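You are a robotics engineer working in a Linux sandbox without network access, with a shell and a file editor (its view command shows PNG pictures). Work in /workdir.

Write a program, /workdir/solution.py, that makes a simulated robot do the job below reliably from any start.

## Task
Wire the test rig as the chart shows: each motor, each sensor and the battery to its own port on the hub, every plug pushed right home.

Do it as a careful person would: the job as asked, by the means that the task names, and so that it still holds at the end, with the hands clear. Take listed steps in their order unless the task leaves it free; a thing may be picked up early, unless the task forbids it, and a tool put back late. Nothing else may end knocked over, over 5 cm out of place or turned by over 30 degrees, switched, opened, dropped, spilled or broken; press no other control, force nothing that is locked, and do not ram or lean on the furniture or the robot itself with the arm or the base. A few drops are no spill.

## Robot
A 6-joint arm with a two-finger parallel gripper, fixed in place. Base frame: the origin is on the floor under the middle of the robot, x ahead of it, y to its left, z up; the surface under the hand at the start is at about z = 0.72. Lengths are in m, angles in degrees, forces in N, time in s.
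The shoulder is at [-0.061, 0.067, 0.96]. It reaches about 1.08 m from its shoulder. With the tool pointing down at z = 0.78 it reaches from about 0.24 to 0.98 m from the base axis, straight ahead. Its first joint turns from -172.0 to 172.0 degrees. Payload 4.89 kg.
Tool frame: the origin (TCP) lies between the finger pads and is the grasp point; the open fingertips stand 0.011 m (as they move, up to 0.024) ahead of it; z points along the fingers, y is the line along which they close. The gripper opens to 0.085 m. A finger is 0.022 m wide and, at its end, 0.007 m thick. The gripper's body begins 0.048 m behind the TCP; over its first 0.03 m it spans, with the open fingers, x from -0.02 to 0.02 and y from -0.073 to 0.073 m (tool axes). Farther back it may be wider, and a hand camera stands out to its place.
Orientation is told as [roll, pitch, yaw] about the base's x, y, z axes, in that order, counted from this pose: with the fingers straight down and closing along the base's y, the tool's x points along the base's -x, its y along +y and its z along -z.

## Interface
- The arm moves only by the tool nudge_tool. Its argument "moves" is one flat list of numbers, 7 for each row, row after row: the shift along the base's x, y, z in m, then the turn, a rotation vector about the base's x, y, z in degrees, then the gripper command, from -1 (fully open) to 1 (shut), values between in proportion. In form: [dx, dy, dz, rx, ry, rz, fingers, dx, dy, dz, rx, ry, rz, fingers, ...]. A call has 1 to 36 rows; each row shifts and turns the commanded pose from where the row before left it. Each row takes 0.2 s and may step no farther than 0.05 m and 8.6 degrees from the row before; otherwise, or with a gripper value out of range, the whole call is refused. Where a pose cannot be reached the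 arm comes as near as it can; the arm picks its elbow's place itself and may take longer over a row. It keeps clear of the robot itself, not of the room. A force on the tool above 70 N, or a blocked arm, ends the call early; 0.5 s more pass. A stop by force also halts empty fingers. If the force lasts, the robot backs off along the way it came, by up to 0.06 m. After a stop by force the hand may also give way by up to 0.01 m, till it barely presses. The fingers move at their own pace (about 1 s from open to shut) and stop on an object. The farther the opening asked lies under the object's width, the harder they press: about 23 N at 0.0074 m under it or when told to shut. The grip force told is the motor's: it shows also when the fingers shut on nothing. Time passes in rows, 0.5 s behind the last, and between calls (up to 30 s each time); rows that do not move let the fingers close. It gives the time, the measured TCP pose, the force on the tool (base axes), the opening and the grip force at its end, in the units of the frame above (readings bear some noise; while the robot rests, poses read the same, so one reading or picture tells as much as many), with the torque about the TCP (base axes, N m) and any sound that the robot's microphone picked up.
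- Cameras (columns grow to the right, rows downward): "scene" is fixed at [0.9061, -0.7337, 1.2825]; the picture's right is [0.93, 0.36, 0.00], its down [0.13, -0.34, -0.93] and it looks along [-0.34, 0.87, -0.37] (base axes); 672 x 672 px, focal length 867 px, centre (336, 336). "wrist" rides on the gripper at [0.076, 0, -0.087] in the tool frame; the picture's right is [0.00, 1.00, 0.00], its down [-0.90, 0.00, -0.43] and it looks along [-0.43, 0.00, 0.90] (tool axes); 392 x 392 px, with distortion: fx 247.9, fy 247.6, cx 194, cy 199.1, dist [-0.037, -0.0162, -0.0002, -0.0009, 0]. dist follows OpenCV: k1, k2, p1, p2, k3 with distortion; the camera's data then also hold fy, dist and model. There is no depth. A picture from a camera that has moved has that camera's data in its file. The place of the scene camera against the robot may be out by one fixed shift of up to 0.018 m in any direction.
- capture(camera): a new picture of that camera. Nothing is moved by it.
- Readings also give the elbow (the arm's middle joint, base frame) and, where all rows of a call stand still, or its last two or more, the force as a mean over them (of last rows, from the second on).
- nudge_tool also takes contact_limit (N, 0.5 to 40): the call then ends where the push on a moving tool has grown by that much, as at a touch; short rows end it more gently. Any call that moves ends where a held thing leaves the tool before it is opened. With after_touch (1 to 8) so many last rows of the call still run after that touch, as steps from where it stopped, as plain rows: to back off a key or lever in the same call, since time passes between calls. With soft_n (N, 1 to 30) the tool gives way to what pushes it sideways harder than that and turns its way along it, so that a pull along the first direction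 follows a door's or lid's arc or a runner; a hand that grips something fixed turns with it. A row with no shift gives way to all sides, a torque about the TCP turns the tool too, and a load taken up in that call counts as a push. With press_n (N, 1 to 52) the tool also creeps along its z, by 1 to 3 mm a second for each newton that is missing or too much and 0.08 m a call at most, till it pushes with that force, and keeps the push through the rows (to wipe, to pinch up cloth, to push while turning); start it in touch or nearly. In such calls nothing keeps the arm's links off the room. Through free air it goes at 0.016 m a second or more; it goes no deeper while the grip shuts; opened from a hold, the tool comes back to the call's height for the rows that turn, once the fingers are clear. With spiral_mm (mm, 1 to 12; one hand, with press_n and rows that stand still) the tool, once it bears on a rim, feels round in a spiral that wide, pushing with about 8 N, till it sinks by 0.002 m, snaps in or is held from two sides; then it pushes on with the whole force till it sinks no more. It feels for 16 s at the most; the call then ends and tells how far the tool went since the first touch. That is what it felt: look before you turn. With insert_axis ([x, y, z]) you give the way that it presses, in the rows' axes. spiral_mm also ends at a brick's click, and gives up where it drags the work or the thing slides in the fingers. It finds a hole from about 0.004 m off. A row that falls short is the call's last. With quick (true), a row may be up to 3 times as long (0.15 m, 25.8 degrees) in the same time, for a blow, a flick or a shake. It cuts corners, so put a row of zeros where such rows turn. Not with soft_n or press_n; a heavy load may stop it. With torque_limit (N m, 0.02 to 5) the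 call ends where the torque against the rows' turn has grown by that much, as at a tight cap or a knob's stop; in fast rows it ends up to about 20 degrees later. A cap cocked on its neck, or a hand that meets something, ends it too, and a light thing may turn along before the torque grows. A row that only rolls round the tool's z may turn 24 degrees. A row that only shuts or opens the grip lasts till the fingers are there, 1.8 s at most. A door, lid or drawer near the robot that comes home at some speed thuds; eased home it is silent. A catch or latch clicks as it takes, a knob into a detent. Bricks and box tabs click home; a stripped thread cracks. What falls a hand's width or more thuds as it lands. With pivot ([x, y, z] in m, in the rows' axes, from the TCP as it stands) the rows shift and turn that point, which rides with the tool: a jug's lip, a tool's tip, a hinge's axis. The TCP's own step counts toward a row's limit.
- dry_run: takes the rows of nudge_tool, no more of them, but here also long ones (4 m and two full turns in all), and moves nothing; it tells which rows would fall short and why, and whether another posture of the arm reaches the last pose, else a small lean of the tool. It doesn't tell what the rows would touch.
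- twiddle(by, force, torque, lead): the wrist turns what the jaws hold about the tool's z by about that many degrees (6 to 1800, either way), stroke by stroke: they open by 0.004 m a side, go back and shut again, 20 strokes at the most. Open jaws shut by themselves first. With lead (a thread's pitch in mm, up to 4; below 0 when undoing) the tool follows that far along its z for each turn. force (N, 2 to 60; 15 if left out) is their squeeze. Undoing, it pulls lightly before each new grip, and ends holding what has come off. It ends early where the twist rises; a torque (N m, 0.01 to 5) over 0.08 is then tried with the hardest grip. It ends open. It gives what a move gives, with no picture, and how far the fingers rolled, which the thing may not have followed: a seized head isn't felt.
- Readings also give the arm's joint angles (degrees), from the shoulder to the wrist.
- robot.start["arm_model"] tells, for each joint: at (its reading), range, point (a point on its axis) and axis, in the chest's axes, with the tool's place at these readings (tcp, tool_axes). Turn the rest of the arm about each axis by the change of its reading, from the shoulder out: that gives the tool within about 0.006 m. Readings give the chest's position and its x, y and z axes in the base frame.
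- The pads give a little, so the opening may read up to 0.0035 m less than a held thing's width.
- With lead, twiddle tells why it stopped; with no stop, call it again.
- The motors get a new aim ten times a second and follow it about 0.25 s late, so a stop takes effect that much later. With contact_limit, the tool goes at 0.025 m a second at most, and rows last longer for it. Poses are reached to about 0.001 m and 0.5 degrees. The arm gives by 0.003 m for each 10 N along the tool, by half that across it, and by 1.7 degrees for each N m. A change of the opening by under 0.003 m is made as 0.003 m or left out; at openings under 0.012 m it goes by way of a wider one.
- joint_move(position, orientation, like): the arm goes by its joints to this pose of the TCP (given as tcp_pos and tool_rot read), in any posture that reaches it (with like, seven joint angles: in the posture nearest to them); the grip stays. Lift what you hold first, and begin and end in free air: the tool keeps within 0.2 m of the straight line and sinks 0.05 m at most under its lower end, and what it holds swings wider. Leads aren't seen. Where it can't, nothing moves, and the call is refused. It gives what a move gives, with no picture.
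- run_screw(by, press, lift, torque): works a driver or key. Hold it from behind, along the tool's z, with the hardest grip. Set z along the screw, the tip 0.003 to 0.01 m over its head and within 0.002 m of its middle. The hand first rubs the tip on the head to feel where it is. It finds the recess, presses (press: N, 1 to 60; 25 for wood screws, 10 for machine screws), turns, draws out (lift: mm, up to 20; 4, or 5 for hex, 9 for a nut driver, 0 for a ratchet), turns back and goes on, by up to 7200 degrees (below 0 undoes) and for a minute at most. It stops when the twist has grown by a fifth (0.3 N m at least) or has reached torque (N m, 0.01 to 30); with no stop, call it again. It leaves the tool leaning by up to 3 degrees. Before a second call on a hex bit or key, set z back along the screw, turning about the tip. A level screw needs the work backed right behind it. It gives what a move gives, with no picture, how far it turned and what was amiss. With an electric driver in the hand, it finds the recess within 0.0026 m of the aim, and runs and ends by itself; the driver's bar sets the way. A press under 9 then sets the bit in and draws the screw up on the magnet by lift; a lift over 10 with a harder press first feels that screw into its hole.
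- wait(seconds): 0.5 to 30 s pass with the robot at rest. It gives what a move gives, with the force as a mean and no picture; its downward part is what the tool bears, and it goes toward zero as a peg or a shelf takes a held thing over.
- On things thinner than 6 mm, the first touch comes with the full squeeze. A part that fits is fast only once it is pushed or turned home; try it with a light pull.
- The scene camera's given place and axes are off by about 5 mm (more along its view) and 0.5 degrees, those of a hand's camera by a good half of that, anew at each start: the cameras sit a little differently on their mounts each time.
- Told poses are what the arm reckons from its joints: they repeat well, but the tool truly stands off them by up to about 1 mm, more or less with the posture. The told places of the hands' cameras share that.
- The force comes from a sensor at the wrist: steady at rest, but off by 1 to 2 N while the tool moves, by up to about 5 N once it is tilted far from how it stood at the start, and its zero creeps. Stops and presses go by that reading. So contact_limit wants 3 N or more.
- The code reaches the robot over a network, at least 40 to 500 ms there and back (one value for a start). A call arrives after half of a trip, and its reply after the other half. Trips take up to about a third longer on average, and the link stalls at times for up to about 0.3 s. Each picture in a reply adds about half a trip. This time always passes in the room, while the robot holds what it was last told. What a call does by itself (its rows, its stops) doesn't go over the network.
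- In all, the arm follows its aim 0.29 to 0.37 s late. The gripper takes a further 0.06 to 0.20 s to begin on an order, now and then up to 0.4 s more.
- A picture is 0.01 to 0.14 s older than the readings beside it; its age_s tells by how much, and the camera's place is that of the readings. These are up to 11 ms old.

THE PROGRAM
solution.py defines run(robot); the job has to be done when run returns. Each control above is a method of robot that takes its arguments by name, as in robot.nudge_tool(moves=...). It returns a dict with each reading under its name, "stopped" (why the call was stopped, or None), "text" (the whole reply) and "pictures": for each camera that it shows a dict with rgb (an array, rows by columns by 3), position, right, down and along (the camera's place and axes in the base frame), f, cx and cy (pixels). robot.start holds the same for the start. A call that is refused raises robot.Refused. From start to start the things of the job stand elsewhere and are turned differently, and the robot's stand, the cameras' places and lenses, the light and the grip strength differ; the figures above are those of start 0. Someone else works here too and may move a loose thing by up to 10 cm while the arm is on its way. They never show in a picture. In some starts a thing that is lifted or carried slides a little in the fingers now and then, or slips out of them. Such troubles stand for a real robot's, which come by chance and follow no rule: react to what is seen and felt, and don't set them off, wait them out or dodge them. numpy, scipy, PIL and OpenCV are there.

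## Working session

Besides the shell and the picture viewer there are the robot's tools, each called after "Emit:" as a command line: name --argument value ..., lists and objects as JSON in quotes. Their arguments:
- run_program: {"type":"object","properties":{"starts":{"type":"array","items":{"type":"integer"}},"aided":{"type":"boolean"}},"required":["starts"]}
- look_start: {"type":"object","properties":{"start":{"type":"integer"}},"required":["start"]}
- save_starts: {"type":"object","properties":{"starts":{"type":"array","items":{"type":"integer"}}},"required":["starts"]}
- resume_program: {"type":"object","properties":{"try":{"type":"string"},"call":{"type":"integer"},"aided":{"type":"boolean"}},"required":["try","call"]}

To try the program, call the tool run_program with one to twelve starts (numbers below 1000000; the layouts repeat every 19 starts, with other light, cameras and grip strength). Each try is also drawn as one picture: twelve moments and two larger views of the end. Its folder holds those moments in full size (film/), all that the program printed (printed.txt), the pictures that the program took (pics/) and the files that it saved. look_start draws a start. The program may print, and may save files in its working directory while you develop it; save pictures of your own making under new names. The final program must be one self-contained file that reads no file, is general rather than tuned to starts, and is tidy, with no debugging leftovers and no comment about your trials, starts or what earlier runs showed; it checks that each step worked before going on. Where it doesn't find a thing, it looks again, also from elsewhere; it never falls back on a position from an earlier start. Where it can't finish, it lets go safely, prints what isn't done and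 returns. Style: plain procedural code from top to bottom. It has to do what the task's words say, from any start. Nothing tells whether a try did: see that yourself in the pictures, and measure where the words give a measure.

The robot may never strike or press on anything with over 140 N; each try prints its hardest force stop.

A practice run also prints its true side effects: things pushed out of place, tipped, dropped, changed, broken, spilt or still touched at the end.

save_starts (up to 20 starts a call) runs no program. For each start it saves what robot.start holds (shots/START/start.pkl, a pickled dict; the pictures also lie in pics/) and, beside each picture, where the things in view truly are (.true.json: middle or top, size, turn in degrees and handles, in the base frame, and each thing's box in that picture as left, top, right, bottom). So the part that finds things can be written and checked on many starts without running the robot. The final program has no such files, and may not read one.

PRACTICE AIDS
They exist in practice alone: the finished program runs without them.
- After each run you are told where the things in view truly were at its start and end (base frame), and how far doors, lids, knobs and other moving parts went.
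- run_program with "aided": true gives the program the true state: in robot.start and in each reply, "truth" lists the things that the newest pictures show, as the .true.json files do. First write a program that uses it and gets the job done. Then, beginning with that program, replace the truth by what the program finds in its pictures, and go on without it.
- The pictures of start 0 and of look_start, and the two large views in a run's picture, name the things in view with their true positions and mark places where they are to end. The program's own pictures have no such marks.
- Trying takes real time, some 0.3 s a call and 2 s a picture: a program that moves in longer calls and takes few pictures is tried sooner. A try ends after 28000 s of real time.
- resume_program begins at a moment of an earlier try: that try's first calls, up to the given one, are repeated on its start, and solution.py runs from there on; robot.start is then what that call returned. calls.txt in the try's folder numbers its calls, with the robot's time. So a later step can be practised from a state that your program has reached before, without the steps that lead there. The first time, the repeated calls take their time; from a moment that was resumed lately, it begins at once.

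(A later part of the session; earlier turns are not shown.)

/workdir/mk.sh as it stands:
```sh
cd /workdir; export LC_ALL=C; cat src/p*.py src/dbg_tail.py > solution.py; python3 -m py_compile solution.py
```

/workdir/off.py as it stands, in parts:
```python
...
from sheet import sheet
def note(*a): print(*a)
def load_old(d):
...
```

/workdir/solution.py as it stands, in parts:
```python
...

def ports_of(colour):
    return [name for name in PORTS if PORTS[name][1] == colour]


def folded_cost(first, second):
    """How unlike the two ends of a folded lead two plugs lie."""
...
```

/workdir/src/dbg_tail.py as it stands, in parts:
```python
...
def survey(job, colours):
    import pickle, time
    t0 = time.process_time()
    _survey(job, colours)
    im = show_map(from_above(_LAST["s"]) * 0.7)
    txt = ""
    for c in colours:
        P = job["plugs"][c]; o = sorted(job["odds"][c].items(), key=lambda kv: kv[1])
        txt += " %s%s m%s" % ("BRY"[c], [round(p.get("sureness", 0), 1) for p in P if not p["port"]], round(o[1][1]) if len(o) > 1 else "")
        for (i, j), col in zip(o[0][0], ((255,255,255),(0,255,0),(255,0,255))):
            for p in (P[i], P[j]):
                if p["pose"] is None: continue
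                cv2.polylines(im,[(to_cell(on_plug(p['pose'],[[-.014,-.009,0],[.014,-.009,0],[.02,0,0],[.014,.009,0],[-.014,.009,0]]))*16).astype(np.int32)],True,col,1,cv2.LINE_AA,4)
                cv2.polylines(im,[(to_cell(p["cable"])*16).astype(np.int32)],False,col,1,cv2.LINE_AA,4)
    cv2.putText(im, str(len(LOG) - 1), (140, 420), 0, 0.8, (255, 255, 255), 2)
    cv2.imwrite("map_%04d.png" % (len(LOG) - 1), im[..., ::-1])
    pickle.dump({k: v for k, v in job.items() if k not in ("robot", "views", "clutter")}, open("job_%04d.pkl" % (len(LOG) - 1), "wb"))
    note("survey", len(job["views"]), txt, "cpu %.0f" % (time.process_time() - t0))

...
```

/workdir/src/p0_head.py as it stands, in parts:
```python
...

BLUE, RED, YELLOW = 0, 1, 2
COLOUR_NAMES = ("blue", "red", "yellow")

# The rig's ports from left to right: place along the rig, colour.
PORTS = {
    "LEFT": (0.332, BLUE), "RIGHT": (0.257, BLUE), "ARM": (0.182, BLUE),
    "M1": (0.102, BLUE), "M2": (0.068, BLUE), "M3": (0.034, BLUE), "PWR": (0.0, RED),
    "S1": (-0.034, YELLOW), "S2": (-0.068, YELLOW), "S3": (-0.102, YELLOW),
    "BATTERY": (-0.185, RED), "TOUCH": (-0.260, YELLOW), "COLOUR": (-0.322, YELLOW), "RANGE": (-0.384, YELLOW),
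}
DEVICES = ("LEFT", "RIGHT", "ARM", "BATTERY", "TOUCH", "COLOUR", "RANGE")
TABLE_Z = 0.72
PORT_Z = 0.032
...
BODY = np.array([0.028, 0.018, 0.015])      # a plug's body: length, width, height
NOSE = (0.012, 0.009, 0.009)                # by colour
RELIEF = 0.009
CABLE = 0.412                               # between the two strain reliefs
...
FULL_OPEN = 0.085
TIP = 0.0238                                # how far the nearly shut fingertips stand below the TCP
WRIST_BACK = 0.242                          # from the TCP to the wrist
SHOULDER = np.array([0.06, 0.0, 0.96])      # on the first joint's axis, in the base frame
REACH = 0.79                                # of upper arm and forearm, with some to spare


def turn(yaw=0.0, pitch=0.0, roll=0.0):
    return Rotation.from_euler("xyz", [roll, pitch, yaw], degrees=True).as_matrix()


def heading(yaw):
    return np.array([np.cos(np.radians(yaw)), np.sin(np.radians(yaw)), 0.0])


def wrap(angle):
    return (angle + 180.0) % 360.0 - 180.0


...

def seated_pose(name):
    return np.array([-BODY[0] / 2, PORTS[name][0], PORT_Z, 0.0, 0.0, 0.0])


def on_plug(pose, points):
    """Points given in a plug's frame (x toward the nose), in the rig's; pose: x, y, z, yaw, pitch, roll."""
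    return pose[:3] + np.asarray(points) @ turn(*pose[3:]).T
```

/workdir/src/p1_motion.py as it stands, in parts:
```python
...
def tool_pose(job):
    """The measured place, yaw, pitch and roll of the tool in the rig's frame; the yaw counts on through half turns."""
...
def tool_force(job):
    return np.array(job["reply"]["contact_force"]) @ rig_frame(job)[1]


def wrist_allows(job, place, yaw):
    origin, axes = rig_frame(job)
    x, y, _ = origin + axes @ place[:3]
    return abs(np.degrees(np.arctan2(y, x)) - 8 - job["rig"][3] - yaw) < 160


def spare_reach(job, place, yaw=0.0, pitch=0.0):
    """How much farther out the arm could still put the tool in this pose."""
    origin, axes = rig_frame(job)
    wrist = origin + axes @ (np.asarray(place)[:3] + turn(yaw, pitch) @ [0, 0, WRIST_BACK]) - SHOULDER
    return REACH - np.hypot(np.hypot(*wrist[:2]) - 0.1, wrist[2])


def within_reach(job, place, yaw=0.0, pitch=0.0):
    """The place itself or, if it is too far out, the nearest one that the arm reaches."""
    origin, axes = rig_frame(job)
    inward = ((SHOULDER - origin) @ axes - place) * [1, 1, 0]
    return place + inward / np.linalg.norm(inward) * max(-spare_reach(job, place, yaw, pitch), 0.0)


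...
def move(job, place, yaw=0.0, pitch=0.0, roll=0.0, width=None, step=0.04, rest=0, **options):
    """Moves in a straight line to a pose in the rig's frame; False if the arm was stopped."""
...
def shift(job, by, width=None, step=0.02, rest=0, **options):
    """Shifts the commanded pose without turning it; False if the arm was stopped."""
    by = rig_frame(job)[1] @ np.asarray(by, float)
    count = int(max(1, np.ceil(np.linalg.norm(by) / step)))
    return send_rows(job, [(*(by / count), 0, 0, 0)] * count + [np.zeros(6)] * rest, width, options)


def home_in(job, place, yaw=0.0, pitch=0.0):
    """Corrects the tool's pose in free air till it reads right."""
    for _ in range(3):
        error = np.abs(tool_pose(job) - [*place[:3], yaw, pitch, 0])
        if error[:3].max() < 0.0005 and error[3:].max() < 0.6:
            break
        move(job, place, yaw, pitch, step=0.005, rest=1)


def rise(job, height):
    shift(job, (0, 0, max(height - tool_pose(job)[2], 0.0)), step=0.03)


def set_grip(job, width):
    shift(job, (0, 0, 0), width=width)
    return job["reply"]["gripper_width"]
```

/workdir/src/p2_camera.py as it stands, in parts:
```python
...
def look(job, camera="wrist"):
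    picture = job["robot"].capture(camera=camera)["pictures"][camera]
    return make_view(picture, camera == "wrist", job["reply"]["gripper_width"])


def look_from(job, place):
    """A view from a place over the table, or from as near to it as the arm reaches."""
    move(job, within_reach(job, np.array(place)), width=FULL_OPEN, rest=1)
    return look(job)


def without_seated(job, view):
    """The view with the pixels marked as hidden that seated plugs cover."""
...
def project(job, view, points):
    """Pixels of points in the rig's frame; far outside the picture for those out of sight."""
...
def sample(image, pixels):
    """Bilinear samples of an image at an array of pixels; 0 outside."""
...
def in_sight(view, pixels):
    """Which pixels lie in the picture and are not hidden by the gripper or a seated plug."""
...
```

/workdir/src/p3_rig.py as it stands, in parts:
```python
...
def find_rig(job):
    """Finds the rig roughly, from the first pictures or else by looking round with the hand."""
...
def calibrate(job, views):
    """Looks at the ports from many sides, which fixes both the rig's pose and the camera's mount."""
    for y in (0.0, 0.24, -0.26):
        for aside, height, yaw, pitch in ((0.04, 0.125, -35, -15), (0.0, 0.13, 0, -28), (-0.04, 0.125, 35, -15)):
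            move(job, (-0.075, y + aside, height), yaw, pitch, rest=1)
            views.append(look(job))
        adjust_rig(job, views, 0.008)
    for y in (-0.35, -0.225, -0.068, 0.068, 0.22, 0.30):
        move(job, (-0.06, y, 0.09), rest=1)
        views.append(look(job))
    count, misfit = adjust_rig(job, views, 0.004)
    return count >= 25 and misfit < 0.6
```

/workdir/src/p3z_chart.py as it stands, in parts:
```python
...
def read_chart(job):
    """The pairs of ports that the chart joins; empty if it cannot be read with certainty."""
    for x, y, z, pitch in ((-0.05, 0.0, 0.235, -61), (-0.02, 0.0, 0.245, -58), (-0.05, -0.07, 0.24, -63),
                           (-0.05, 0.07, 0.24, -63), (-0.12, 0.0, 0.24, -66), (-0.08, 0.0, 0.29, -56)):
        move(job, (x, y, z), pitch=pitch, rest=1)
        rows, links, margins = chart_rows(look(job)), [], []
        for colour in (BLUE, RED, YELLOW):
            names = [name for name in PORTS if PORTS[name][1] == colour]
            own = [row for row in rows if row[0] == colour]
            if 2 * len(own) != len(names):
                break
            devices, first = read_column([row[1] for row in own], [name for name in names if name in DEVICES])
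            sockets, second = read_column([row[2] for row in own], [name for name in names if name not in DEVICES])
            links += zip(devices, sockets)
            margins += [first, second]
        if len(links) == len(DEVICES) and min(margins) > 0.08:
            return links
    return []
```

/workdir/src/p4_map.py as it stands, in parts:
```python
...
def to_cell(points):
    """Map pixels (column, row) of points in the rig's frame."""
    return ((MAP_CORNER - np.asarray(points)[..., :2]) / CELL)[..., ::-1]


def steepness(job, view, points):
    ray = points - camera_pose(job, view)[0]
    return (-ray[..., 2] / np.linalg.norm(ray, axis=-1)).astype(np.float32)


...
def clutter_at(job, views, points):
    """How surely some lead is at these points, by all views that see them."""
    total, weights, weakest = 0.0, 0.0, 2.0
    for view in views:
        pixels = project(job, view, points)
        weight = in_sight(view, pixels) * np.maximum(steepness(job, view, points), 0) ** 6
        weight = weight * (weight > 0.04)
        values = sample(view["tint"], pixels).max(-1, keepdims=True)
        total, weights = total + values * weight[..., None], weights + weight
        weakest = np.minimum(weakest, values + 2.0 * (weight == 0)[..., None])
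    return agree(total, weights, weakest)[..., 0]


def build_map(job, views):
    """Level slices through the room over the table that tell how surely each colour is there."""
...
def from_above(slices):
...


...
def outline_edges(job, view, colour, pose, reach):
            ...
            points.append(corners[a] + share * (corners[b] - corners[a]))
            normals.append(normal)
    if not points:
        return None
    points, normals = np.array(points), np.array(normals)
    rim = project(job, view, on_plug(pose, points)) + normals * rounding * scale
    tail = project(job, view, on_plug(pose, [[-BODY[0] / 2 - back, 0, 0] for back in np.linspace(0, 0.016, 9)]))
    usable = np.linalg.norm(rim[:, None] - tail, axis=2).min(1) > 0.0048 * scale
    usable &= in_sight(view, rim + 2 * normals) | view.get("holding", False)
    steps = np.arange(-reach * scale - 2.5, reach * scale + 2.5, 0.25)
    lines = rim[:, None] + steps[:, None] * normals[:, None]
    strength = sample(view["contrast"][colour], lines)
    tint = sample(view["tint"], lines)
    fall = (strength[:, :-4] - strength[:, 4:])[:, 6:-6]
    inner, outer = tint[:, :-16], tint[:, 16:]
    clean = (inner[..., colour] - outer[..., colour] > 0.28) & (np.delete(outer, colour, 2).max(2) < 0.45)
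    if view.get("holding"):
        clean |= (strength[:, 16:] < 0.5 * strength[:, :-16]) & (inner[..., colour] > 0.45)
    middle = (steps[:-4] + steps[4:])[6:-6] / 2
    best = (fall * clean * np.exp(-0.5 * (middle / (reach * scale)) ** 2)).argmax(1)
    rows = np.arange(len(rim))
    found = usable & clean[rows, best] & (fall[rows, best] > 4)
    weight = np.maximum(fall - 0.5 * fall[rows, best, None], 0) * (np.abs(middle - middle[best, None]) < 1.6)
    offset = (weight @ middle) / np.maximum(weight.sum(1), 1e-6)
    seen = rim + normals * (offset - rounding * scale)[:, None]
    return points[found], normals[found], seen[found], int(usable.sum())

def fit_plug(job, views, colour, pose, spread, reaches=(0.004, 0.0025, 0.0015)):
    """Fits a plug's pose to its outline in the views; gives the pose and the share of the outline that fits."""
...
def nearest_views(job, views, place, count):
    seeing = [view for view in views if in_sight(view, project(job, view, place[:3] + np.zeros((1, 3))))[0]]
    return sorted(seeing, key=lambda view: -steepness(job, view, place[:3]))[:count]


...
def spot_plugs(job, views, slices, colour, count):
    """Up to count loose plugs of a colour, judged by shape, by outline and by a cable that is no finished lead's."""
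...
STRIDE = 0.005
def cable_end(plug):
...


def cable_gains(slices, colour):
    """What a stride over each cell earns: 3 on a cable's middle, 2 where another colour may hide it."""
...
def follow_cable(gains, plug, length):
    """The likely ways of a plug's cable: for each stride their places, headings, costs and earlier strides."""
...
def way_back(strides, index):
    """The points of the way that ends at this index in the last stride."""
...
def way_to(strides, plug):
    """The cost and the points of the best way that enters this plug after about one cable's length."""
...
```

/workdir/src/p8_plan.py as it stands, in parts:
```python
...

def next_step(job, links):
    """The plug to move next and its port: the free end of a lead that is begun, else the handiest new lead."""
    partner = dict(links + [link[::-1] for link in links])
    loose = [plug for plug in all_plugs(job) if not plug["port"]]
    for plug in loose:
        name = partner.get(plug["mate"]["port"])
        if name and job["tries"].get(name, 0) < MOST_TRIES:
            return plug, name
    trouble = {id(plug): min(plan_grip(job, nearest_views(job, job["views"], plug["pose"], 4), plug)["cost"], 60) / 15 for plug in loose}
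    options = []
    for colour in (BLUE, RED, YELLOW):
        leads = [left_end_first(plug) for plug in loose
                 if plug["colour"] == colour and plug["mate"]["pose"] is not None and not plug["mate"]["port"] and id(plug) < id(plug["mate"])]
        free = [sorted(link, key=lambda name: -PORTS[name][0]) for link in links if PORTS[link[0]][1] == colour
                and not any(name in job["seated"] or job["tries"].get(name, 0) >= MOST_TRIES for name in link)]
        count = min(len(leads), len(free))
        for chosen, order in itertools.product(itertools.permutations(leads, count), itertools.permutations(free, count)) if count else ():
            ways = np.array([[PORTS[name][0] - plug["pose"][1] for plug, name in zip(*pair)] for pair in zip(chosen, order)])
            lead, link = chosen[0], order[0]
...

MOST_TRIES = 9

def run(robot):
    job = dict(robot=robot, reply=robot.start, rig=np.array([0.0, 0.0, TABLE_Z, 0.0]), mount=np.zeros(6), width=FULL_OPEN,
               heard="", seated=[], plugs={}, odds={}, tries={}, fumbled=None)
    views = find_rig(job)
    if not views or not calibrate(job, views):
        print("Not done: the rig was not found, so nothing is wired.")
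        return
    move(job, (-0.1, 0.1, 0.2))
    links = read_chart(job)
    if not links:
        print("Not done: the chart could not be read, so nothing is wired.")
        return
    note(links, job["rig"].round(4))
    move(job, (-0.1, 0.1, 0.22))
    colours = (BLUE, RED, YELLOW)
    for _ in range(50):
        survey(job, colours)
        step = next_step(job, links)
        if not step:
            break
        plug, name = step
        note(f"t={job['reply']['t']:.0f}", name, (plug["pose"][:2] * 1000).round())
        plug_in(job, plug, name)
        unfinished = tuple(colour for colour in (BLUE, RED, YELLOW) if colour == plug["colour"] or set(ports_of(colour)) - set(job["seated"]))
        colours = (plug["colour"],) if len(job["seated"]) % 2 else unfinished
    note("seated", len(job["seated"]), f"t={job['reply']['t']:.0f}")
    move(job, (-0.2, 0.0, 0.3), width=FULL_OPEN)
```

```bash
cd /workdir; python3 - <<'E'
p='src/p0_head.py';s=open(p).read()
s=s.replace('''BLUE, RED, YELLOW = 0, 1, 2
COLOUR_NAMES = ("blue", "red", "yellow")
''','''COLOURS = BLUE, RED, YELLOW = 0, 1, 2
''')
s=s.replace('''with some to spare
''','''with some to spare

MOST_ROUNDS = 60
MOST_TRIES = 12                             # for one port
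''')
s=s.replace('''def seated_pose''','''def ports_of(colour):
    return [name for name in PORTS if PORTS[name][1] == colour]


def seated_pose''')
open(p,'w').write(s)

p='src/p1_motion.py';s=open(p).read()
s=s.replace('''        if error[:3].max() < 0.0005 and error[3:].max() < 0.6:
            break
        move(job, place, yaw, pitch, step=0.005, rest=1)
''','''        if error[:3].max() < 0.0005 and error[3:].max() < 0.6:
            break
        if not move(job, place, yaw, pitch, step=0.005, rest=1, contact_limit=6):
            break
''')
s=s.replace('''def spare_reach(job, place, yaw=0.0, pitch=0.0):''','''def spare_reach(job, place, yaw=0.0, pitch=0.0, roll=0.0):''').replace("turn(yaw, pitch) @ [0, 0, WRIST_BACK]","turn(yaw, pitch, roll) @ [0, 0, WRIST_BACK]")
open(p,'w').write(s)

p='src/p3_rig.py';s=open(p).read()
s=s.replace("move(job, (-0.075, y + aside, height), yaw, pitch, rest=1)","move(job, within_reach(job, (-0.075, y + aside, height), yaw, pitch), yaw, pitch, rest=1)")
s=s.replace('''        move(job, (-0.06, y, 0.09), rest=1)
        views.append(look(job))
''','''        views.append(look_from(job, (-0.06, y, 0.09)))
''').rstrip()+'\n'
open(p,'w').write(s)
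p='src/p2_camera.py';s=open(p).read()
s=s.replace("within_reach(job, np.array(place))","within_reach(job, place)")
open(p,'w').write(s)
p='src/p3z_chart.py';s=open(p).read()
s=s.replace("(BLUE, RED, YELLOW)","COLOURS").replace("[name for name in PORTS if PORTS[name][1] == colour]","ports_of(colour)").lstrip('\n')
open(p,'w').write('\n\n'+s.rstrip()+'\n')

p='src/p4_map.py';s=open(p).read()
s=s.replace("total, weights, weakest = 0.0, 0.0, 2.0","total, weights, weakest = 0.0, np.zeros(points.shape[:-1]), 2.0")
s=s.replace(''' | view.get("holding", False)''','').replace('''    if view.get("holding"):
        clean |= (strength[:, 16:] < 0.5 * strength[:, :-16]) & (inner[..., colour] > 0.45)
''','')
s=s.replace('''    seeing = [view for view in views if in_sight(view, project(job, view, place[:3] + np.zeros((1, 3))))[0]]
''','''    seeing = [view for view in views if in_sight(view, project(job, view, place[None, :3]))[0] and steepness(job, view, place[:3]) > 0.62]
''')
open(p,'w').write('\n'+s.rstrip()+'\n')
E
cat > src/p5_leads.py <<'E'


# ---------------------------------------------------------------- keeping track of the leads

def all_plugs(job):
    return [plug for plugs in job["plugs"].values() for plug in plugs if plug["pose"] is not None]


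def pairings(items):
    if len(items) < 2:
        yield ()
    for other in items[1:]:
        for rest in pairings([item for item in items[1:] if item != other]):
            yield ((items[0], other),) + rest


def misplaced(job, port, mate_port):
    """Whether a plug in this port is at odds with the chart, given the port of its lead's other end."""
    return bool(port) and mate_port != job["chart"][port] and (bool(mate_port) or job["chart"][port] in job["seated"])


def folded_cost(first, second):
    """How unlike the two ends of a folded lead two plugs lie."""
    if first["pose"] is None or second["pose"] is None:
        return 10.0
    ahead, aside = (second["pose"][:2] - first["pose"][:2]) @ turn(first["pose"][3])[:2, :2]
    twist = wrap(second["pose"][3] - first["pose"][3])
    return min(20.0, (twist / 10) ** 2 + (ahead / 0.012) ** 2 + (max(abs(aside) - 0.055, 0) / 0.012) ** 2)


def moved_cost(job, before, now):
    """How unlikely it is that a plug seen now is the one that was seen before."""
    if before["port"] in job["seated"]:
        return 0.0 if before["port"] == now["port"] else 1e3
    if before["pose"] is None or now["pose"] is None:
        return 8.0
    way = np.linalg.norm(before["pose"][:2] - now["pose"][:2]) + 0.0005 * abs(wrap(before["pose"][3] - now["pose"][3]))
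    return way / 0.03 if before["port"] or before.get("stirred") else 10 * (1 - np.exp(-way / 0.015)) + way / 0.025


def earlier_odds(job, plugs):
    """What each pairing of these plugs costs by all that was seen of them before."""
    numbers, colour = list(range(len(plugs))), plugs[0]["colour"]
    if colour not in job["plugs"]:
        return {pairs: sum(folded_cost(plugs[i], plugs[j]) for i, j in pairs) for pairs in pairings(numbers)}
    moved = np.array([[moved_cost(job, before, now) for now in plugs] for before in job["plugs"][colour]])
    odds = dict.fromkeys(pairings(numbers), 1e3)
    for order in itertools.permutations(numbers):
        cost = moved[numbers, order].sum()
        for pairs, before in job["odds"][colour].items() if cost < 1e3 else ():
            now = tuple(sorted(tuple(sorted((order[i], order[j]))) for i, j in pairs))
            odds[now] = min(odds[now], before + cost)
    return odds


def update_leads(job, slices, colour, loose):
    """Takes in the plugs of a colour, traces their cables and weighs anew which two are ends of one lead."""
    plugs = [dict(colour=colour, pose=seated_pose(name), port=name) for name in ports_of(colour) if name in job["seated"]] + loose
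    seen, gains, traced, ways = len(plugs), cable_gains(slices, colour), {}, []
    for i, plug in enumerate(plugs):
        strides = follow_cable(gains, plug, CABLE + 0.04)
        ways.append(way_back(strides[:int(CABLE / STRIDE) + 1], 0))
        plug.setdefault("cable", ways[i][:25])
        traced.update({(i, j): way_to(strides, plugs[j]) for j in range(i + 1, seen)})
    plugs += [dict(colour=colour, pose=None, port=None) for _ in range(len(ports_of(colour)) - seen)]
    odds = earlier_odds(job, plugs)
    costs = {pairs: sum(min(traced.get(pair, [50.0])[0], 60.0) for pair in pairs) for pairs in odds}
    for pairs, cost in costs.items():
        excess = cost - min(costs.values())
        odds[pairs] += 0.1 * excess + np.clip(excess - 8, 0, 25)
    best = min(odds, key=lambda pairs: odds[pairs] + 15 * any(
        misplaced(job, plugs[i]["port"], plugs[j]["port"]) for pair in pairs for i, j in (pair, pair[::-1])))
    job["plugs"][colour], job["odds"][colour] = plugs, {pairs: min(cost - min(odds.values()), 60) for pairs, cost in odds.items()}
    for i, j in best:
        plugs[i]["mate"], plugs[j]["mate"] = plugs[j], plugs[i]
        if i < seen <= j:
            step = ways[i][-1] - ways[i][-2]
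            place = ways[i][-1] + step / STRIDE * (BODY[0] / 2 + RELIEF)
            pose = np.array([*place, BODY[2] / 2, np.degrees(np.arctan2(step[1], step[0])), 0, 0])
            plugs[j].update(pose=pose, cable=ways[i][::-1], stirred=True, sureness=0.0)
        elif j < seen and traced[i, j][0] < 60:
            plugs[i]["cable"], plugs[j]["cable"] = traced[i, j][1], traced[i, j][1][::-1]


def check_ports(job, views):
    """Notes which of the ports in sight hold a plug; gives, for those that stand out or askew, by how much."""
    proud = {}
    for name, (_, colour) in PORTS.items():
        home = seated_pose(name)
        near = nearest_views(job, views, home, 3)
        filled = clutter_at(job, near, on_plug(home, list(itertools.product((-0.01, -0.004), (-0.004, 0.004), [BODY[2] / 2])))).mean()
        if near and filled < 0.25 and name in job["seated"]:
            job["seated"].remove(name)
        if filled < 0.25:
            continue
        pose, share = fit_plug(job, near, colour, home, (0.003, 0.0006, 0.0004, 1.5, 1.5, 1.0), (0.004, 0.0025, 0.0015))
        if name not in job["seated"] and len(near) > 1 and filled > 0.7 and share > 0.8 and np.abs(pose - home)[1:3].max() < 0.0015:
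            job["seated"].append(name)
        if name in job["seated"] and share > 0.5 and (home[0] - pose[0] > 0.0007 or abs(pose[1] - home[1]) > 0.002):
            proud[name] = float(np.clip(home[0] - pose[0], 0, 0.008))
    return proud


def survey(job, colours):
    """Looks over the ports and leads of these colours; where a plug is in doubt, again from more places."""
    span = [PORTS[name][0] for colour in colours for name in ports_of(colour)]
    span += [y for plug in all_plugs(job) if plug["colour"] in colours for y in plug["cable"][:, 1]]
    left, right = min(max(span) + 0.03, 0.45), max(min(span) - 0.03, -0.48)
    ys = np.linspace(left, right, max(3, int((left - right) / 0.2) + 2))
    wider = np.linspace(min(left + 0.1, 0.5), max(right - 0.1, -0.52), len(ys) + 1)
    bare, before = [], set(job["seated"])
    rise(job, 0.11)
    for rows in (((-0.08, ys), (-0.25, ys)), ((-0.16, wider), (-0.02, wider))):
        for x, line in rows:
            bare += [look_from(job, (x, y, 0.19)) for y in sorted(line, reverse=bool(tool_pose(job)[1] > line.mean()))]
        job["proud"] = check_ports(job, bare)
        if any(PORTS[name][1] not in colours for name in before ^ set(job["seated"])):
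            return survey(job, COLOURS)
        views = [without_seated(job, view) for view in bare]
        slices = build_map(job, views)
        wanted = {colour: len(set(ports_of(colour)) - set(job["seated"])) for colour in colours}
        loose = {colour: spot_plugs(job, views, slices, colour, wanted[colour]) if wanted[colour] else [] for colour in colours}
        if all(sum(plug["sureness"] > 2.8 for plug in loose[colour]) == wanted[colour] for colour in colours):
            break
    job["views"], job["clutter"] = views, from_above(slices).max(2)
    for colour in colours:
        update_leads(job, slices, colour, loose[colour])
E
cat > src/p6_pick.py <<'E'


# ---------------------------------------------------------------- taking hold of a plug

DEEP, SHALLOW = 0.0025, 0.0057      # the fingertips' height over a plug's underside
HOLD = -0.002                       # the grip's place along a plug
NARROW = 0.0235                     # an opening that fits between seated plugs


def wrist_yaw(job, place, yaw):
    """The tool's yaw for jaws across this heading: facing along it where the wrist allows, else the other way."""
    yaw = wrap(yaw)
    return yaw if wrist_allows(job, place, yaw) and abs(yaw) < 150 else wrap(yaw + 180)


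def tool_over(tips, yaw, lean, back=0.0):
    return tips + turn(yaw, lean)[:, 2] * (TIP + back)


def lean_for(job, poses):
    """The least lean of the tool with which the arm reaches plugs in all of these poses."""
    def spare(lean):
        yaws = [wrist_yaw(job, pose, pose[3]) for pose in poses]
        return min(spare_reach(job, tool_over(pose[:3], yaw, lean), yaw, lean) for pose, yaw in zip(poses, yaws))

    leans = (0.0, -5.0, -10.0, -15.0, -20.0, -25.0)
    return next((lean for lean in leans if spare(lean) > 0.003), max(leans, key=spare))


def blocked(job, plug, tips, yaw, lean, opening):
    """Whether the hand, its fingertips at this place, would be out of reach or meet the rig or another plug."""
    fingers = [(x, side * (opening / 2 + out), up) for x in (-0.011, -0.004, 0.004, 0.011) for side in (-1, 1)
               for out, up in ((0.0, 0.0), (0.007, 0.0), (0.0, 0.009), (0.013, 0.009), (0.0, 0.022), (0.015, 0.022), (0.015, 0.035))]
    links = [(x, side * (opening / 2 + 0.028), 0.048) for x in (-0.017, 0.017) for side in (-1, 1)]
    points = tips + np.array(fingers + links) @ turn(yaw, lean).T
    beside = (points[:, 1] < PORTS["LEFT"][0] + 0.06) & (points[:, 1] > PORTS["RANGE"][0] - 0.06)
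    if (beside & (points[:, 0] > np.where(points[:, 2] < 0.006, -0.0135, -0.003)) & (points[:, 2] < 0.066)).any():
        return True
    for other in all_plugs(job):
        if other is not plug and np.linalg.norm(other["pose"][:2] - tips[:2]) < 0.09:
            x, y, z = ((points - other["pose"][:3]) @ turn(other["pose"][3])).T
            half = np.where(np.abs(x) < BODY[0] / 2 + 0.001, BODY[1] / 2 + 0.001, 0.006)
            if ((x > -0.023) & (x < BODY[0] / 2 + NOSE[other["colour"]]) & (np.abs(y) < half) & (z < BODY[2] / 2 + 0.001)).any():
                return True
    return spare_reach(job, tool_over(tips, yaw, lean), yaw, lean) < 0


def finger_clutter(job, views, tips, yaw, lean, alongs, inner, opening):
    """For each shift along the jaws, the area (mm2) of cable that the fingers would come down on."""
    xs = np.arange(min(alongs) - 0.013, max(alongs) + 0.0135, 0.002)
    ys = np.arange(inner, opening / 2 + 0.0145, 0.002)
    x, y, up = np.meshgrid(xs, np.append(ys, -ys), np.arange(0.0015, 0.034, 0.0025), indexing="ij")
    points = tips + np.stack([x + up * np.tan(np.radians(lean)), y, up], -1) @ turn(yaw).T
    filled = np.clip((clutter_at(job, views, points) - 0.45) / 0.2, 0, 1) * ((np.abs(y) < opening / 2 + 0.0085) | (up > 0.011))
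    areas = 4 * filled.max(2).sum(1)
    return np.array([areas[np.abs(xs - along) < 0.0135].sum() for along in alongs])


def plan_grip(job, views, plug, lean=0.0, depths=(DEEP, SHALLOW)):
    """The best way to get the fingers round a plug: they come down where it is free and slide to its middle."""
    pose, alongs, options = plug["pose"], np.arange(-30, 25, 2) / 1000, []
    yaw, way = wrist_yaw(job, pose, pose[3]), heading(pose[3])
    for depth, opening in itertools.product(depths, (0.026, 0.023)):
        tips = np.array([*pose[:2], max(pose[2] - BODY[2] / 2, 0.0) + depth])
        areas = finger_clutter(job, views, tips, pose[3], lean * (heading(yaw) @ way), alongs, BODY[1] / 2 + 0.003, opening)
        free = np.array([not blocked(job, plug, tips + along * way, yaw, lean, opening) for along in alongs])
        for along, area in zip(alongs, areas):
            hold = float(np.clip(along, -0.008, HOLD))
            passed = (alongs >= min(along, hold)) & (alongs <= max(along, hold))
            if free[passed].all() and (depth == SHALLOW or along == hold):
                cost = area + 0.1 * areas[passed].max() + 500 * abs(hold - HOLD) + 300 * abs(along - hold)
                cost += 4 * (along != hold) + 4 * (along < hold) + 2 * (depth == SHALLOW) + 1.5 * (opening < 0.025)
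                options.append(dict(cost=float(cost), down=tips + along * way, hold=tips + hold * way, combs=along < hold,
                                    yaw=yaw, lean=lean, opening=opening))
    return min(options, key=lambda option: option["cost"], default=dict(cost=np.inf))


def inspect(job, plug):
    """Looks closely at a loose plug and refines its pose; gives the views and whether it is there."""
    x, y = plug["pose"][:2]
    side = 1.0 if tool_pose(job)[1] > y else -1.0
    views = [without_seated(job, look_from(job, (min(x + ahead, 0.04), y + aside, 0.11)))
             for ahead, aside in ((0.076, 0.075 * side), (0.076, 0.0), (0.076, -0.075 * side), (-0.02, 0.0))]
    fits = [fit_plug(job, views, plug["colour"], [x, y, z, plug["pose"][3], 0, roll], (0.003, 0.003, 0.002, 8, 6, 6))
            for z, roll in ((BODY[2] / 2, 0), (BODY[1] / 2, 90))]
    pose, share = fits[int(fits[1][1] > fits[0][1] + 0.1)]
    body = on_plug(pose, [(along, across, 0.005) for along in (-0.009, 0, 0.009) for across in (-0.005, 0.005)])
    if share < 0.3 or np.linalg.norm(pose[:2] - (x, y)) > 0.008 or np.median(clutter_at(job, views, body)) < 0.5:
        return views, False
    if abs(pose[2] - BODY[2] / 2) < 0.0013 and np.abs(pose[4:]).max() < 4.5:
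        pose[2], pose[4:] = BODY[2] / 2, 0.0
    plug["pose"] = pose
    return views, True


def come_down(job, tips, yaw, lean, opening):
    """Lowers the open fingers to a place; False if they met something on the way."""
    above, goal = tool_over(tips, yaw, lean, 0.036), tool_over(tips, yaw, lean)
    move(job, (*above[:2], max(tool_pose(job)[2], 0.11)), yaw, lean, width=opening)
    move(job, above, yaw, lean, step=0.02, rest=1)
    home_in(job, above, yaw, lean)
    move(job, goal, yaw, lean, step=0.005, contact_limit=4)
    return tool_pose(job)[2] < goal[2] + 0.003


def let_go(job, opening):
    set_grip(job, opening)
    rise(job, 0.11)


def grip_plug(job, grip):
    """Shuts the fingers on a plug as planned; gives the opening, 0 if the fingers did not get there."""
    yaw, lean = grip["yaw"], grip["lean"]
    if not come_down(job, grip["down"], yaw, lean, grip["opening"]):
        return 0.0
    if not np.allclose(grip["down"], grip["hold"]):
        move(job, tool_over(grip["hold"], yaw, lean), yaw, lean, step=0.004, contact_limit=5)
    return set_grip(job, 0.0) if np.linalg.norm(tool_pose(job)[:3] - tool_over(grip["hold"], yaw, lean)) < 0.006 else 0.0


def in_hand(job, pose):
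    """The pose in the tool's frame of a plug that was gripped in this pose."""
    tool = tool_pose(job)
    ahead, _, up = (pose[:3] - tool[:3]) @ turn(*tool[3:])
    return np.array([ahead, 0.0, up, 0.0, pose[4] - tool[4], 0.0])


def crowding(job, plug, places):
    """How crowded the table is round each of these places, leaving out the plug's own end of its lead."""
    clutter = np.clip(2 * job["clutter"] - 0.6, 0, 1)
    own = np.vstack([on_plug(plug["pose"], [[0.008, 0, 0]])[:, :2], plug["cable"][:16]])
    cv2.polylines(clutter, [to_cell(own).astype(np.int32)], False, 0, 12)
    cv2.circle(clutter, to_cell(plug["pose"]).astype(int).tolist(), 19, 0, -1)
    crowded = sample(cv2.GaussianBlur(clutter, (0, 0), 17), to_cell(places))
    too_far = np.array([max(0.02 - spare_reach(job, (*place, TIP)), 0) for place in places])
    return crowded + 10 * (np.maximum(places[:, 0] + 0.07, 0) + np.maximum(-0.29 - places[:, 0], 0) + too_far)


def put_down(job, plug, held, swing=0.0):
    """Lays the held plug on free table nearby, turned by swing."""
    tool = tool_pose(job)
    places = np.array([(x, tool[1] + y) for x in np.arange(-0.24, -0.07, 0.02) for y in np.arange(-0.08, 0.081, 0.02)])
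    costs = crowding(job, plug, places) + 0.3 * np.linalg.norm(places - tool[:2], axis=1)
    if plug["mate"]["port"]:
        costs += np.linalg.norm(places - cable_end(plug["mate"]), axis=1) > CABLE - 0.09
    move(job, (min(tool[0], -0.06), tool[1], 0.07), tool[3], tool[4], contact_limit=6)
    move(job, (*places[costs.argmin()], 0.07), tool[3] + swing, tool[4], contact_limit=6)
    tool = tool_pose(job)
    shift(job, (0, 0, max(BODY[2] / 2 - (turn(0, tool[4]) @ held[:3])[2], TIP + 0.003) - tool[2]), step=0.005, contact_limit=4)
    plug["pose"] = np.array([*tool[:2], BODY[2] / 2, wrap(tool[3]), 0, 0])
    let_go(job, 0.03)


def roll_over(job):
    """Tips the held plug, which stood on its narrow side, onto its flat one."""
    tool = tool_pose(job)
    roll = max((-52.0, 52.0), key=lambda roll: spare_reach(job, tool, tool[3], 0, roll))
    swing = turn(tool[3]) @ (turn(0, 0, roll) - np.eye(3)) @ [0, 0, -0.018]
    back = np.array([min(tool[0], -0.1), tool[1], tool[2] + 0.02])
    if move(job, back, tool[3], contact_limit=6):
        move(job, back - swing, tool[3], roll=roll, contact_limit=6)
    shift(job, (0, 0, -0.012), step=0.003, contact_limit=4)
    set_grip(job, 0.034)
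    shift(job, turn(*tool_pose(job)[3:]) @ [0, 0, 0.03], step=0.01)
    rise(job, 0.12)


def plan_pinch(job, views, plug, tries):
    """The place along a plug's cable, the yaw and the opening with which the fingers take that cable alone."""
    cable, options = plug["cable"], []
    others = np.vstack([other["cable"] for other in all_plugs(job) if other is not plug and other is not plug["mate"]] + [np.ones((1, 2))])
    for i in range(3, min(len(cable) - 3, 40)):
        step = cable[i - 2] - cable[i + 2]
        tips = np.array([*cable[i], 0.0017])
        yaw = wrist_yaw(job, tips, np.degrees(np.arctan2(step[1], step[0])))
        near = views + nearest_views(job, job["views"], tips, 2 if i > 10 else 0)
        shown = clutter_at(job, near, tips + np.outer(np.arange(0, 0.016, 0.002), [0, 0, 1])).max()
        company = np.exp(-(np.linalg.norm(others[:, None] - cable[i - 2:i + 3], axis=2).min() / 0.007) ** 4)
        for opening in (0.016, 0.012):
            if shown > 0.3 and not blocked(job, plug, tips, yaw, 0.0, opening):
                area = finger_clutter(job, near, tips, yaw, 0.0, [0.0], 0.0055, opening)[0]
                variety = 15 * np.cos(0.5 * i + 2.1 * tries) * (tries > 1)
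                options.append((area + 60 * company + 1.5 * i + 4 * (opening < 0.014) + variety, i, yaw, opening))
    return min(options)[1:] if options else None


def pull_free(job, views, plug, tries):
    """Draws a plug that cannot be gripped to free table by its own cable; False if that cannot be pinched."""
    pinch = plan_pinch(job, views, plug, tries)
    if not pinch:
        return False
    i, yaw, opening = pinch
    place, step = plug["cable"][i], plug["cable"][i + 2] - plug["cable"][i - 2]
    away = np.degrees(np.arctan2(step[1], step[0]))
    swings = np.arange(-60, 61, 15) * (1.0 if i < 8 else 0.5)
    pulls = np.array([length * heading(away + swing) for length in (0.04, 0.06, 0.08, 0.1) for swing in swings])
    costs = crowding(job, plug, plug["pose"][:2] + pulls[:, :2]) + 0.3 * np.linalg.norm(pulls, axis=1)
    costs += 10 * np.maximum(place[0] + pulls[:, 0] + 0.05, 0)
    if plug["mate"]["port"]:
        costs += np.linalg.norm(place + pulls[:, :2] - cable_end(plug["mate"]), axis=1) > CABLE - i * STRIDE - 0.04
    pull, back = pulls[costs.argmin()], 0.02 * heading(away)
    come_down(job, np.array([*place, 0.0017]), yaw, 0.0, opening)
    pinched = 0.001 < set_grip(job, 0.0) < 0.0085
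    note("  pinch", i, round(job["reply"]["gripper_width"] * 1000, 1), (pull[:2] * 1000).round())
    if pinched:
        if shift(job, back + [0, 0, 0.005], step=0.003, contact_limit=4):
            shift(job, pull - back + [0, 0, 0.009], step=0.003, contact_limit=4)
        shift(job, (0, 0, TIP + 0.004 - tool_pose(job)[2]), step=0.005, contact_limit=4)
        plug["pose"] = plug["pose"] + [*(tool_pose(job)[:2] - place), 0, 0, 0, 0]
    let_go(job, 0.016)
    return pinched
E
cat > src/p7_insert.py <<'E'


# ---------------------------------------------------------------- plugging in

CARRY_Z = 0.053


def holds_plug(job):
    return abs(job["reply"]["gripper_width"] - BODY[1]) < 0.0006


def tool_for(held, centre):
    """The tool's place and pitch that put the held plug level at this centre, facing the rig."""
    return np.asarray(centre) - turn(0, -held[4]) @ held[:3], -held[4]


def carry(job, held, name, tries):
    """Lifts the held plug and brings it in front of a port; False if it is lost or its cable catches."""
    tool = tool_pose(job)
    height = CARRY_Z + 0.015 * min(tries // 3, 2)
    goal, pitch = tool_for(held, (-0.07, PORTS[name][0], height))
    stops = [((*tool[:2], goal[2]), tool[3], tool[4]), (goal, 0.0, pitch)]
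    if tool[0] > -0.05:
        stops.insert(1, ((-0.06, tool[1], goal[2]), tool[3], tool[4]))
    stops.append((tool_for(held, (-0.04, PORTS[name][0], PORT_Z + 0.005))[0], 0.0, pitch))
    for place, yaw, pitch in stops:
        arrived = any(holds_plug(job) and move(job, place, yaw, pitch, step=0.005, contact_limit=min(4.5 + tries / 2, 9)) for _ in range(2))
        if not (arrived and holds_plug(job)):
            return False
    return True


def rear_offset(job, colour, held):
    """How much farther ahead the held plug's rear edge shows than where it was gripped; 0 if it is not clear."""
    view, offsets = look(job), np.arange(-0.014, 0.0141, 0.00025)
    lines = np.array([[(offset - BODY[0] / 2, aside, 0.0005 - BODY[2] / 2) for offset in offsets] for aside in (-0.007, -0.006, 0.006, 0.007)])
    tint = sample(view["tint"][..., colour], project(job, view, on_plug(tool_pose(job), on_plug(held, lines))))
    sums = np.cumsum(np.clip(tint / max(np.percentile(tint, 85), 0.4), 0, 1).mean(0))
    rises = (sums[16:] - 2 * sums[8:-8] + sums[:-16]) / 8
    return offsets[8 + rises.argmax()] - 0.0008 if rises.max() > 0.35 else 0.0


def guesses(held, offset):
    """The poses that the plug may have in the hand, the likeliest first, as far as they leave the fingers room."""
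    slides = [np.zeros(6)]
    if abs(offset) > 0.0013:
        ahead, up = np.array([offset, 0, 0, 0, 0, 0]), np.array([0, 0, offset / 0.55, 0, 0, 0])
        slides = [ahead, up, (ahead + up) / 2] if offset > 0 else [up, ahead, (ahead + up) / 2]
    errors = [(0, 0, 0, 0, 5, 0), (0, 0, 0, 0, -5, 0), (0, 0, 0.002, 0, 0, 0), (0, 0, -0.002, 0, 0, 0), (0, 0.002, 0, 0, 0, 0), (0, -0.002, 0, 0, 0, 0)]
    poses = [held + slide for slide in slides] + [held + slides[0] + error for error in errors]
    fronts = np.array([(0.011, 0, -TIP), (0.011, 0, 0.036 - TIP)])
    return [pose for pose in poses if -TIP - 0.004 < pose[2] < -0.01 and pose[0] < 0.02 and pose[4] < 40
            and ((fronts - pose[:3]) @ turn(0, pose[4]))[:, 0].max() < BODY[0] / 2 - 0.0005][:7]


def ease_off(job):
    """Takes back the push of the hand."""
    for _ in range(5):
        push = -tool_force(job)[0]
        if push < 3.0:
            break
        shift(job, (-push / 4500, 0, 0), rest=1)


def push_home(job, colour, held):
    """Pushes the plug along the port's axis; True once it has snapped in and goes no farther."""
    def gap():
        return -on_plug(tool_pose(job), held[:3])[0] - BODY[0] / 2

    job["heard"] = ""
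    shift(job, (gap() + 0.012, 0, 0), step=0.002, contact_limit=21)
    if "snap" not in job["heard"] and gap() < NOSE[colour] - 0.003:
        shift(job, (gap() + 0.012, 0, 0), step=0.002, contact_limit=float(np.clip(30 + tool_force(job)[0], 5, 30)))
    note("   push gap %.1f" % (gap() * 1000), job["heard"])
    if "snap" in job["heard"]:
        shift(job, (0.008, 0, 0), step=0.001, contact_limit=float(np.clip(21 + tool_force(job)[0], 4, 21)))
    ease_off(job)
    return "snap" in job["heard"]


def insert(job, colour, held, name):
    """Aims the held plug at a port and pushes it home, with other guesses if it misses; True once it is seated."""
    offset = rear_offset(job, colour, held)
    note("  offset %.1f" % (offset * 1000))
    for guess in guesses(held, offset):
        place, pitch = tool_for(guess, (-BODY[0] / 2 - NOSE[colour] - 0.004 - abs(offset), PORTS[name][0], PORT_Z))
        move(job, place, 0.0, pitch, step=0.004, rest=1, contact_limit=6)
        home_in(job, place, 0.0, pitch)
        if not holds_plug(job):
            break
        if push_home(job, colour, guess):
            return True
        shift(job, (place[0] - 0.003 - tool_pose(job)[0], 0, 0), step=0.003, rest=1, contact_limit=20)
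    return False


def take_hold(job, plug, name, tries):
    """Grips a loose plug; gives its pose in the hand, or None if it could only be put in a better place or not be had."""
    place, pulled = job["last"]
    stuck = np.linalg.norm(plug["pose"][:2] - place) < 0.01
    job["last"] = plug["pose"][:2], False
    views, there = inspect(job, plug)
    if not there and not stuck and plug["sureness"] > 2.8:
        note("  not there")
        return None
    lean = lean_for(job, [plug["pose"], seated_pose(name)])
    crowded = any(abs(PORTS[other][0] - PORTS[name][0]) < 0.04 for other in job["seated"])
    grip = plan_grip(job, views, plug, lean, (SHALLOW,) if crowded or lean else (DEEP, SHALLOW)) if there else dict(cost=np.inf)
    note("  pose", (plug["pose"] * [1e3, 1e3, 1e3, 1, 1, 1]).round(1), "c%.0f" % grip["cost"], "" if grip["cost"] == np.inf else "a%.0f h%.0f L%.0f" % (*[(grip[k] - plug["pose"][:3]) @ heading(plug["pose"][3]) * 1e3 for k in ("down", "hold")], lean))
    plug["stirred"] = plug["mate"]["stirred"] = True
    if grip["cost"] == np.inf or (not pulled if stuck else grip["cost"] > 15 + 15 * tries):
        job["last"] = job["last"][0], True
        if pull_free(job, views, plug, tries) or grip["cost"] == np.inf:
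            return None
    ahead = on_plug(plug["pose"], list(itertools.product(np.arange(0.018, 0.03, 0.002), (-0.012, -0.008, 0.008, 0.012), (0.004, 0.009))))
    opening = grip_plug(job, grip)
    note("  opening %.1f" % (opening * 1000))
    held = in_hand(job, plug["pose"])
    if opening < 0.012:
        let_go(job, grip["opening"])
        return None
    if grip["combs"] or clutter_at(job, views, ahead).max() > 0.6:
        note("  shed")
        shift(job, -0.04 * heading(plug["pose"][3]) + [0, 0, 0.003], step=0.004, contact_limit=5)
    if abs(opening - BODY[2]) < 0.0012:
        roll_over(job)
    elif abs(wrap(grip["yaw"] - plug["pose"][3])) > 90:
        put_down(job, plug, held, -np.clip(wrap(plug["pose"][3]), -90, 90))
        plug["pose"][3] += 180
    else:
        return held
    return None


def plug_in(job, plug, name):
    """One go at bringing a loose plug into a port, or at least into a better place for that."""
    tries = job["tries"][name] = job["tries"].get(name, 0) + 1
    held = take_hold(job, plug, name, tries)
    if held is None:
        return
    if carry(job, held, name, tries) and insert(job, plug["colour"], held, name):
        plug["port"], plug["pose"] = name, seated_pose(name)
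        job["seated"].append(name)
        let_go(job, NARROW)
    elif job["reply"]["gripper_width"] > 0.01 and "lost" not in (job["reply"]["stopped"] or ""):
        note("  put down", job["reply"]["gripper_width"], job["reply"]["stopped"])
        put_down(job, plug, held)
    else:
        note("  lost", job["reply"]["stopped"])
        plug["pose"] = tool_pose(job) * [1, 1, 0, 1, 0, 0]
        let_go(job, 0.026)


def grip_seated(job, name):
    """Grips the plug that is in a port; False if the fingers do not find it there."""
    tips = seated_pose(name)[:3] + [HOLD - 0.001 - job["proud"].get(name, 0.0), 0, SHALLOW - BODY[2] / 2]
    return come_down(job, tips, 0.0, lean_for(job, [seated_pose(name)]), NARROW) and set_grip(job, 0.0) > BODY[2]


def press_again(job, name):
    """Pushes a seated plug right home, in case a tug on its cable has drawn it out a little."""
    gripped = grip_seated(job, name)
    x = tool_pose(job)[0]
    if gripped:
        shift(job, (0.014, 0, 0), step=0.002, contact_limit=21)
        ease_off(job)
    note("  press", name, gripped, "%.1f" % ((tool_pose(job)[0] - x) * 1000))
    let_go(job, NARROW)


def unplug(job, plug):
    if grip_seated(job, plug["port"]):
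        held = in_hand(job, plug["pose"])
        shift(job, (-0.025, 0, 0), step=0.003, contact_limit=25)
        job["seated"].remove(plug["port"])
        put_down(job, plug, held)
    else:
        let_go(job, NARROW)
E
python3 - <<'E'
p='src/p8_plan.py';s=open(p).read()
s=s[:s.index('MOST_TRIES = 9')]
s=s.replace('''def next_step(job, links):''','''def next_step(job):''').replace('''    partner = dict(links + [link[::-1] for link in links])
''','''    links = [(name, job["chart"][name]) for name in DEVICES]
''').replace('''partner.get(plug["mate"]["port"])
        if name and job''','''job["chart"].get(plug["mate"]["port"])
        if name and name not in job["seated"] and job''').replace("(BLUE, RED, YELLOW)","COLOURS")
s+='''def wrong_plugs(job):
    """The seated plugs that are at odds with the chart, the one seated last first."""
    wrong = [plug for plug in all_plugs(job) if misplaced(job, plug["port"], plug["mate"]["port"])]
    return sorted(wrong, key=lambda plug: -job["seated"].index(plug["port"]))


def wire(job):
    """Looks, does the one thing that is due, and looks again, till all plugs are in and have been pressed home."""
    colours, pressed, mended = COLOURS, False, []
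    for _ in range(MOST_ROUNDS):
        survey(job, colours)
        proud = [name for name in job["proud"] if mended.count(name) < 3]
        wrong, step, colours = wrong_plugs(job), next_step(job), COLOURS
        if proud:
            note("proud", job["proud"])
            mended += proud
            for name in proud:
                press_again(job, name)
        elif wrong:
            note("unplug", wrong[0]["port"])
            unplug(job, wrong[0])
        elif step:
            note(f"t={job['reply']['t']:.0f}", step[1], (step[0]["pose"][:2] * 1000).round())
            plug_in(job, *step)
            unfinished = tuple(colour for colour in COLOURS if colour == step[0]["colour"] or set(ports_of(colour)) - set(job["seated"]))
            colours, pressed = (step[0]["colour"],) if len(job["seated"]) % 2 else unfinished, False
        elif not pressed:
            for name in sorted(job["seated"], key=PORTS.get):
                press_again(job, name)
            pressed = True
        else:
            return
    survey(job, COLOURS)


def run(robot):
    job = dict(robot=robot, reply=robot.start, rig=np.array([0.0, 0.0, TABLE_Z, 0.0]), mount=np.zeros(6), width=FULL_OPEN,
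               heard="", seated=[], proud={}, plugs={}, odds={}, tries={}, last=(np.ones(2), False))
    views = find_rig(job)
    if not views or not calibrate(job, views):
        print("Not done: the rig was not found, so nothing is wired.")
        return
    move(job, (-0.1, 0.1, 0.2))
    links = read_chart(job)
    move(job, (-0.1, 0.1, 0.22))
    if not links:
        print("Not done: the chart could not be read, so nothing is wired.")
        return
    note(links, job["rig"].round(4))
    job["chart"] = dict(links + [link[::-1] for link in links])
    wire(job)
    move(job, (-0.2, 0.0, 0.3), width=FULL_OPEN)
    faulty = set(PORTS) - set(job["seated"]) | set(job["proud"]) | {plug["port"] for plug in wrong_plugs(job)}
    for device, port in links:
        if faulty & {device, port}:
            print(f"Not done: {device} is not properly wired to {port}.")
    if not faulty:
        print("All seven leads are wired as the chart shows.")
'''
open(p,'w').write(s)
p='src/dbg_tail.py';s=open(p).read()
s=s.replace('''    txt = ""
''','''    txt = " s%d" % len(job["seated"])
''')
open(p,'w').write(s)
E
cat > brief.py <<'E'
import sys,re,os
f=sys.argv[1];a=int(sys.argv[2]) if len(sys.argv)>2 else 0;b=int(sys.argv[3]) if len(sys.argv)>3 else 1e9
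lines=[];out=''
for l in open(f+'/notes.txt'):
    m=re.match(r'\[(\d+)\] +(.*)',l)
    if not m or not a<=int(m[1])<=b: continue
    t=re.sub(r'\s+',' ',m[2]).replace('[ ','[').replace(' ]',']')
    if t.startswith('survey'):
        lines.append(out);t=re.sub(r' cpu.*','',t[7:])
        def low(m):
            v=[x for x in m[1].split(', ') if x and float(x)<3.3];return '['+' '.join(v)+']' if v else ''
        t=re.sub(r' m60| m(?= |$)','',re.sub(r'\[(.*?)\]',low,t));out=m[1]+' '+t
    elif t.startswith('t='): out+=' | '+t.split()[1]
    elif t.startswith('pose'):
        v=[float(x) for x in re.search(r'\[(.*)\]',t)[1].split()];out+=' (%s)%s'%(' '.join('%.0f'%x for x in (v if v[4] or v[5] else v[:2]+v[3:4])),t.split(']')[1].replace(' a-2 h-2','').replace(' L0',''))
    elif t.startswith('opening'): out+=' w'+t.split()[1]
    elif t.startswith('offset'): out+=' o'+t.split()[1] if abs(float(t.split()[1]))>1.0 else ''
    elif t.startswith('push'): out+=(' OK' if abs(float(t.split()[2]))<1.2 else ' OK'+t.split()[2]) if 'snap' in t else ' x'+t.split()[2]
    elif t.startswith('press'): out+=' P'+(t[5:] if 'False' in t or float(t.split()[-1])>1.0 else '')
    elif t.startswith('[('): pass
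    else: out+=' '+t[:60]
lines.append(out)
if os.environ.get('ALL'): print('\n'.join(lines))
else:
    o=''
    for l in lines:
        m=re.fullmatch(r'\d+ (\d|10|12) s\d+[ BRY]*(m[3-5]\d[ BRY]*)* \| (\w+) \(\S+ \S+ \S+\) c\d+( a\S+ h\S+)?( L\S+)? w(17\.\d|18\.[0-3])( shed)? OK',l)
        o+=' '+m[3] if m else '\n'+l+'\n'
    print(re.sub(r'\n+','\n',o).strip())
E
sed -i 's/^def note(\*a): print(\*a)/def note(*a): print(*a)\nCOLOUR_NAMES=("blue","red","yellow")/' off.py
sh mk.sh; python3 -m pyflakes solution.py 2>/dev/null || python3 -c "import solution"; wc -l solution.py
```

```text
1420 solution.py
```

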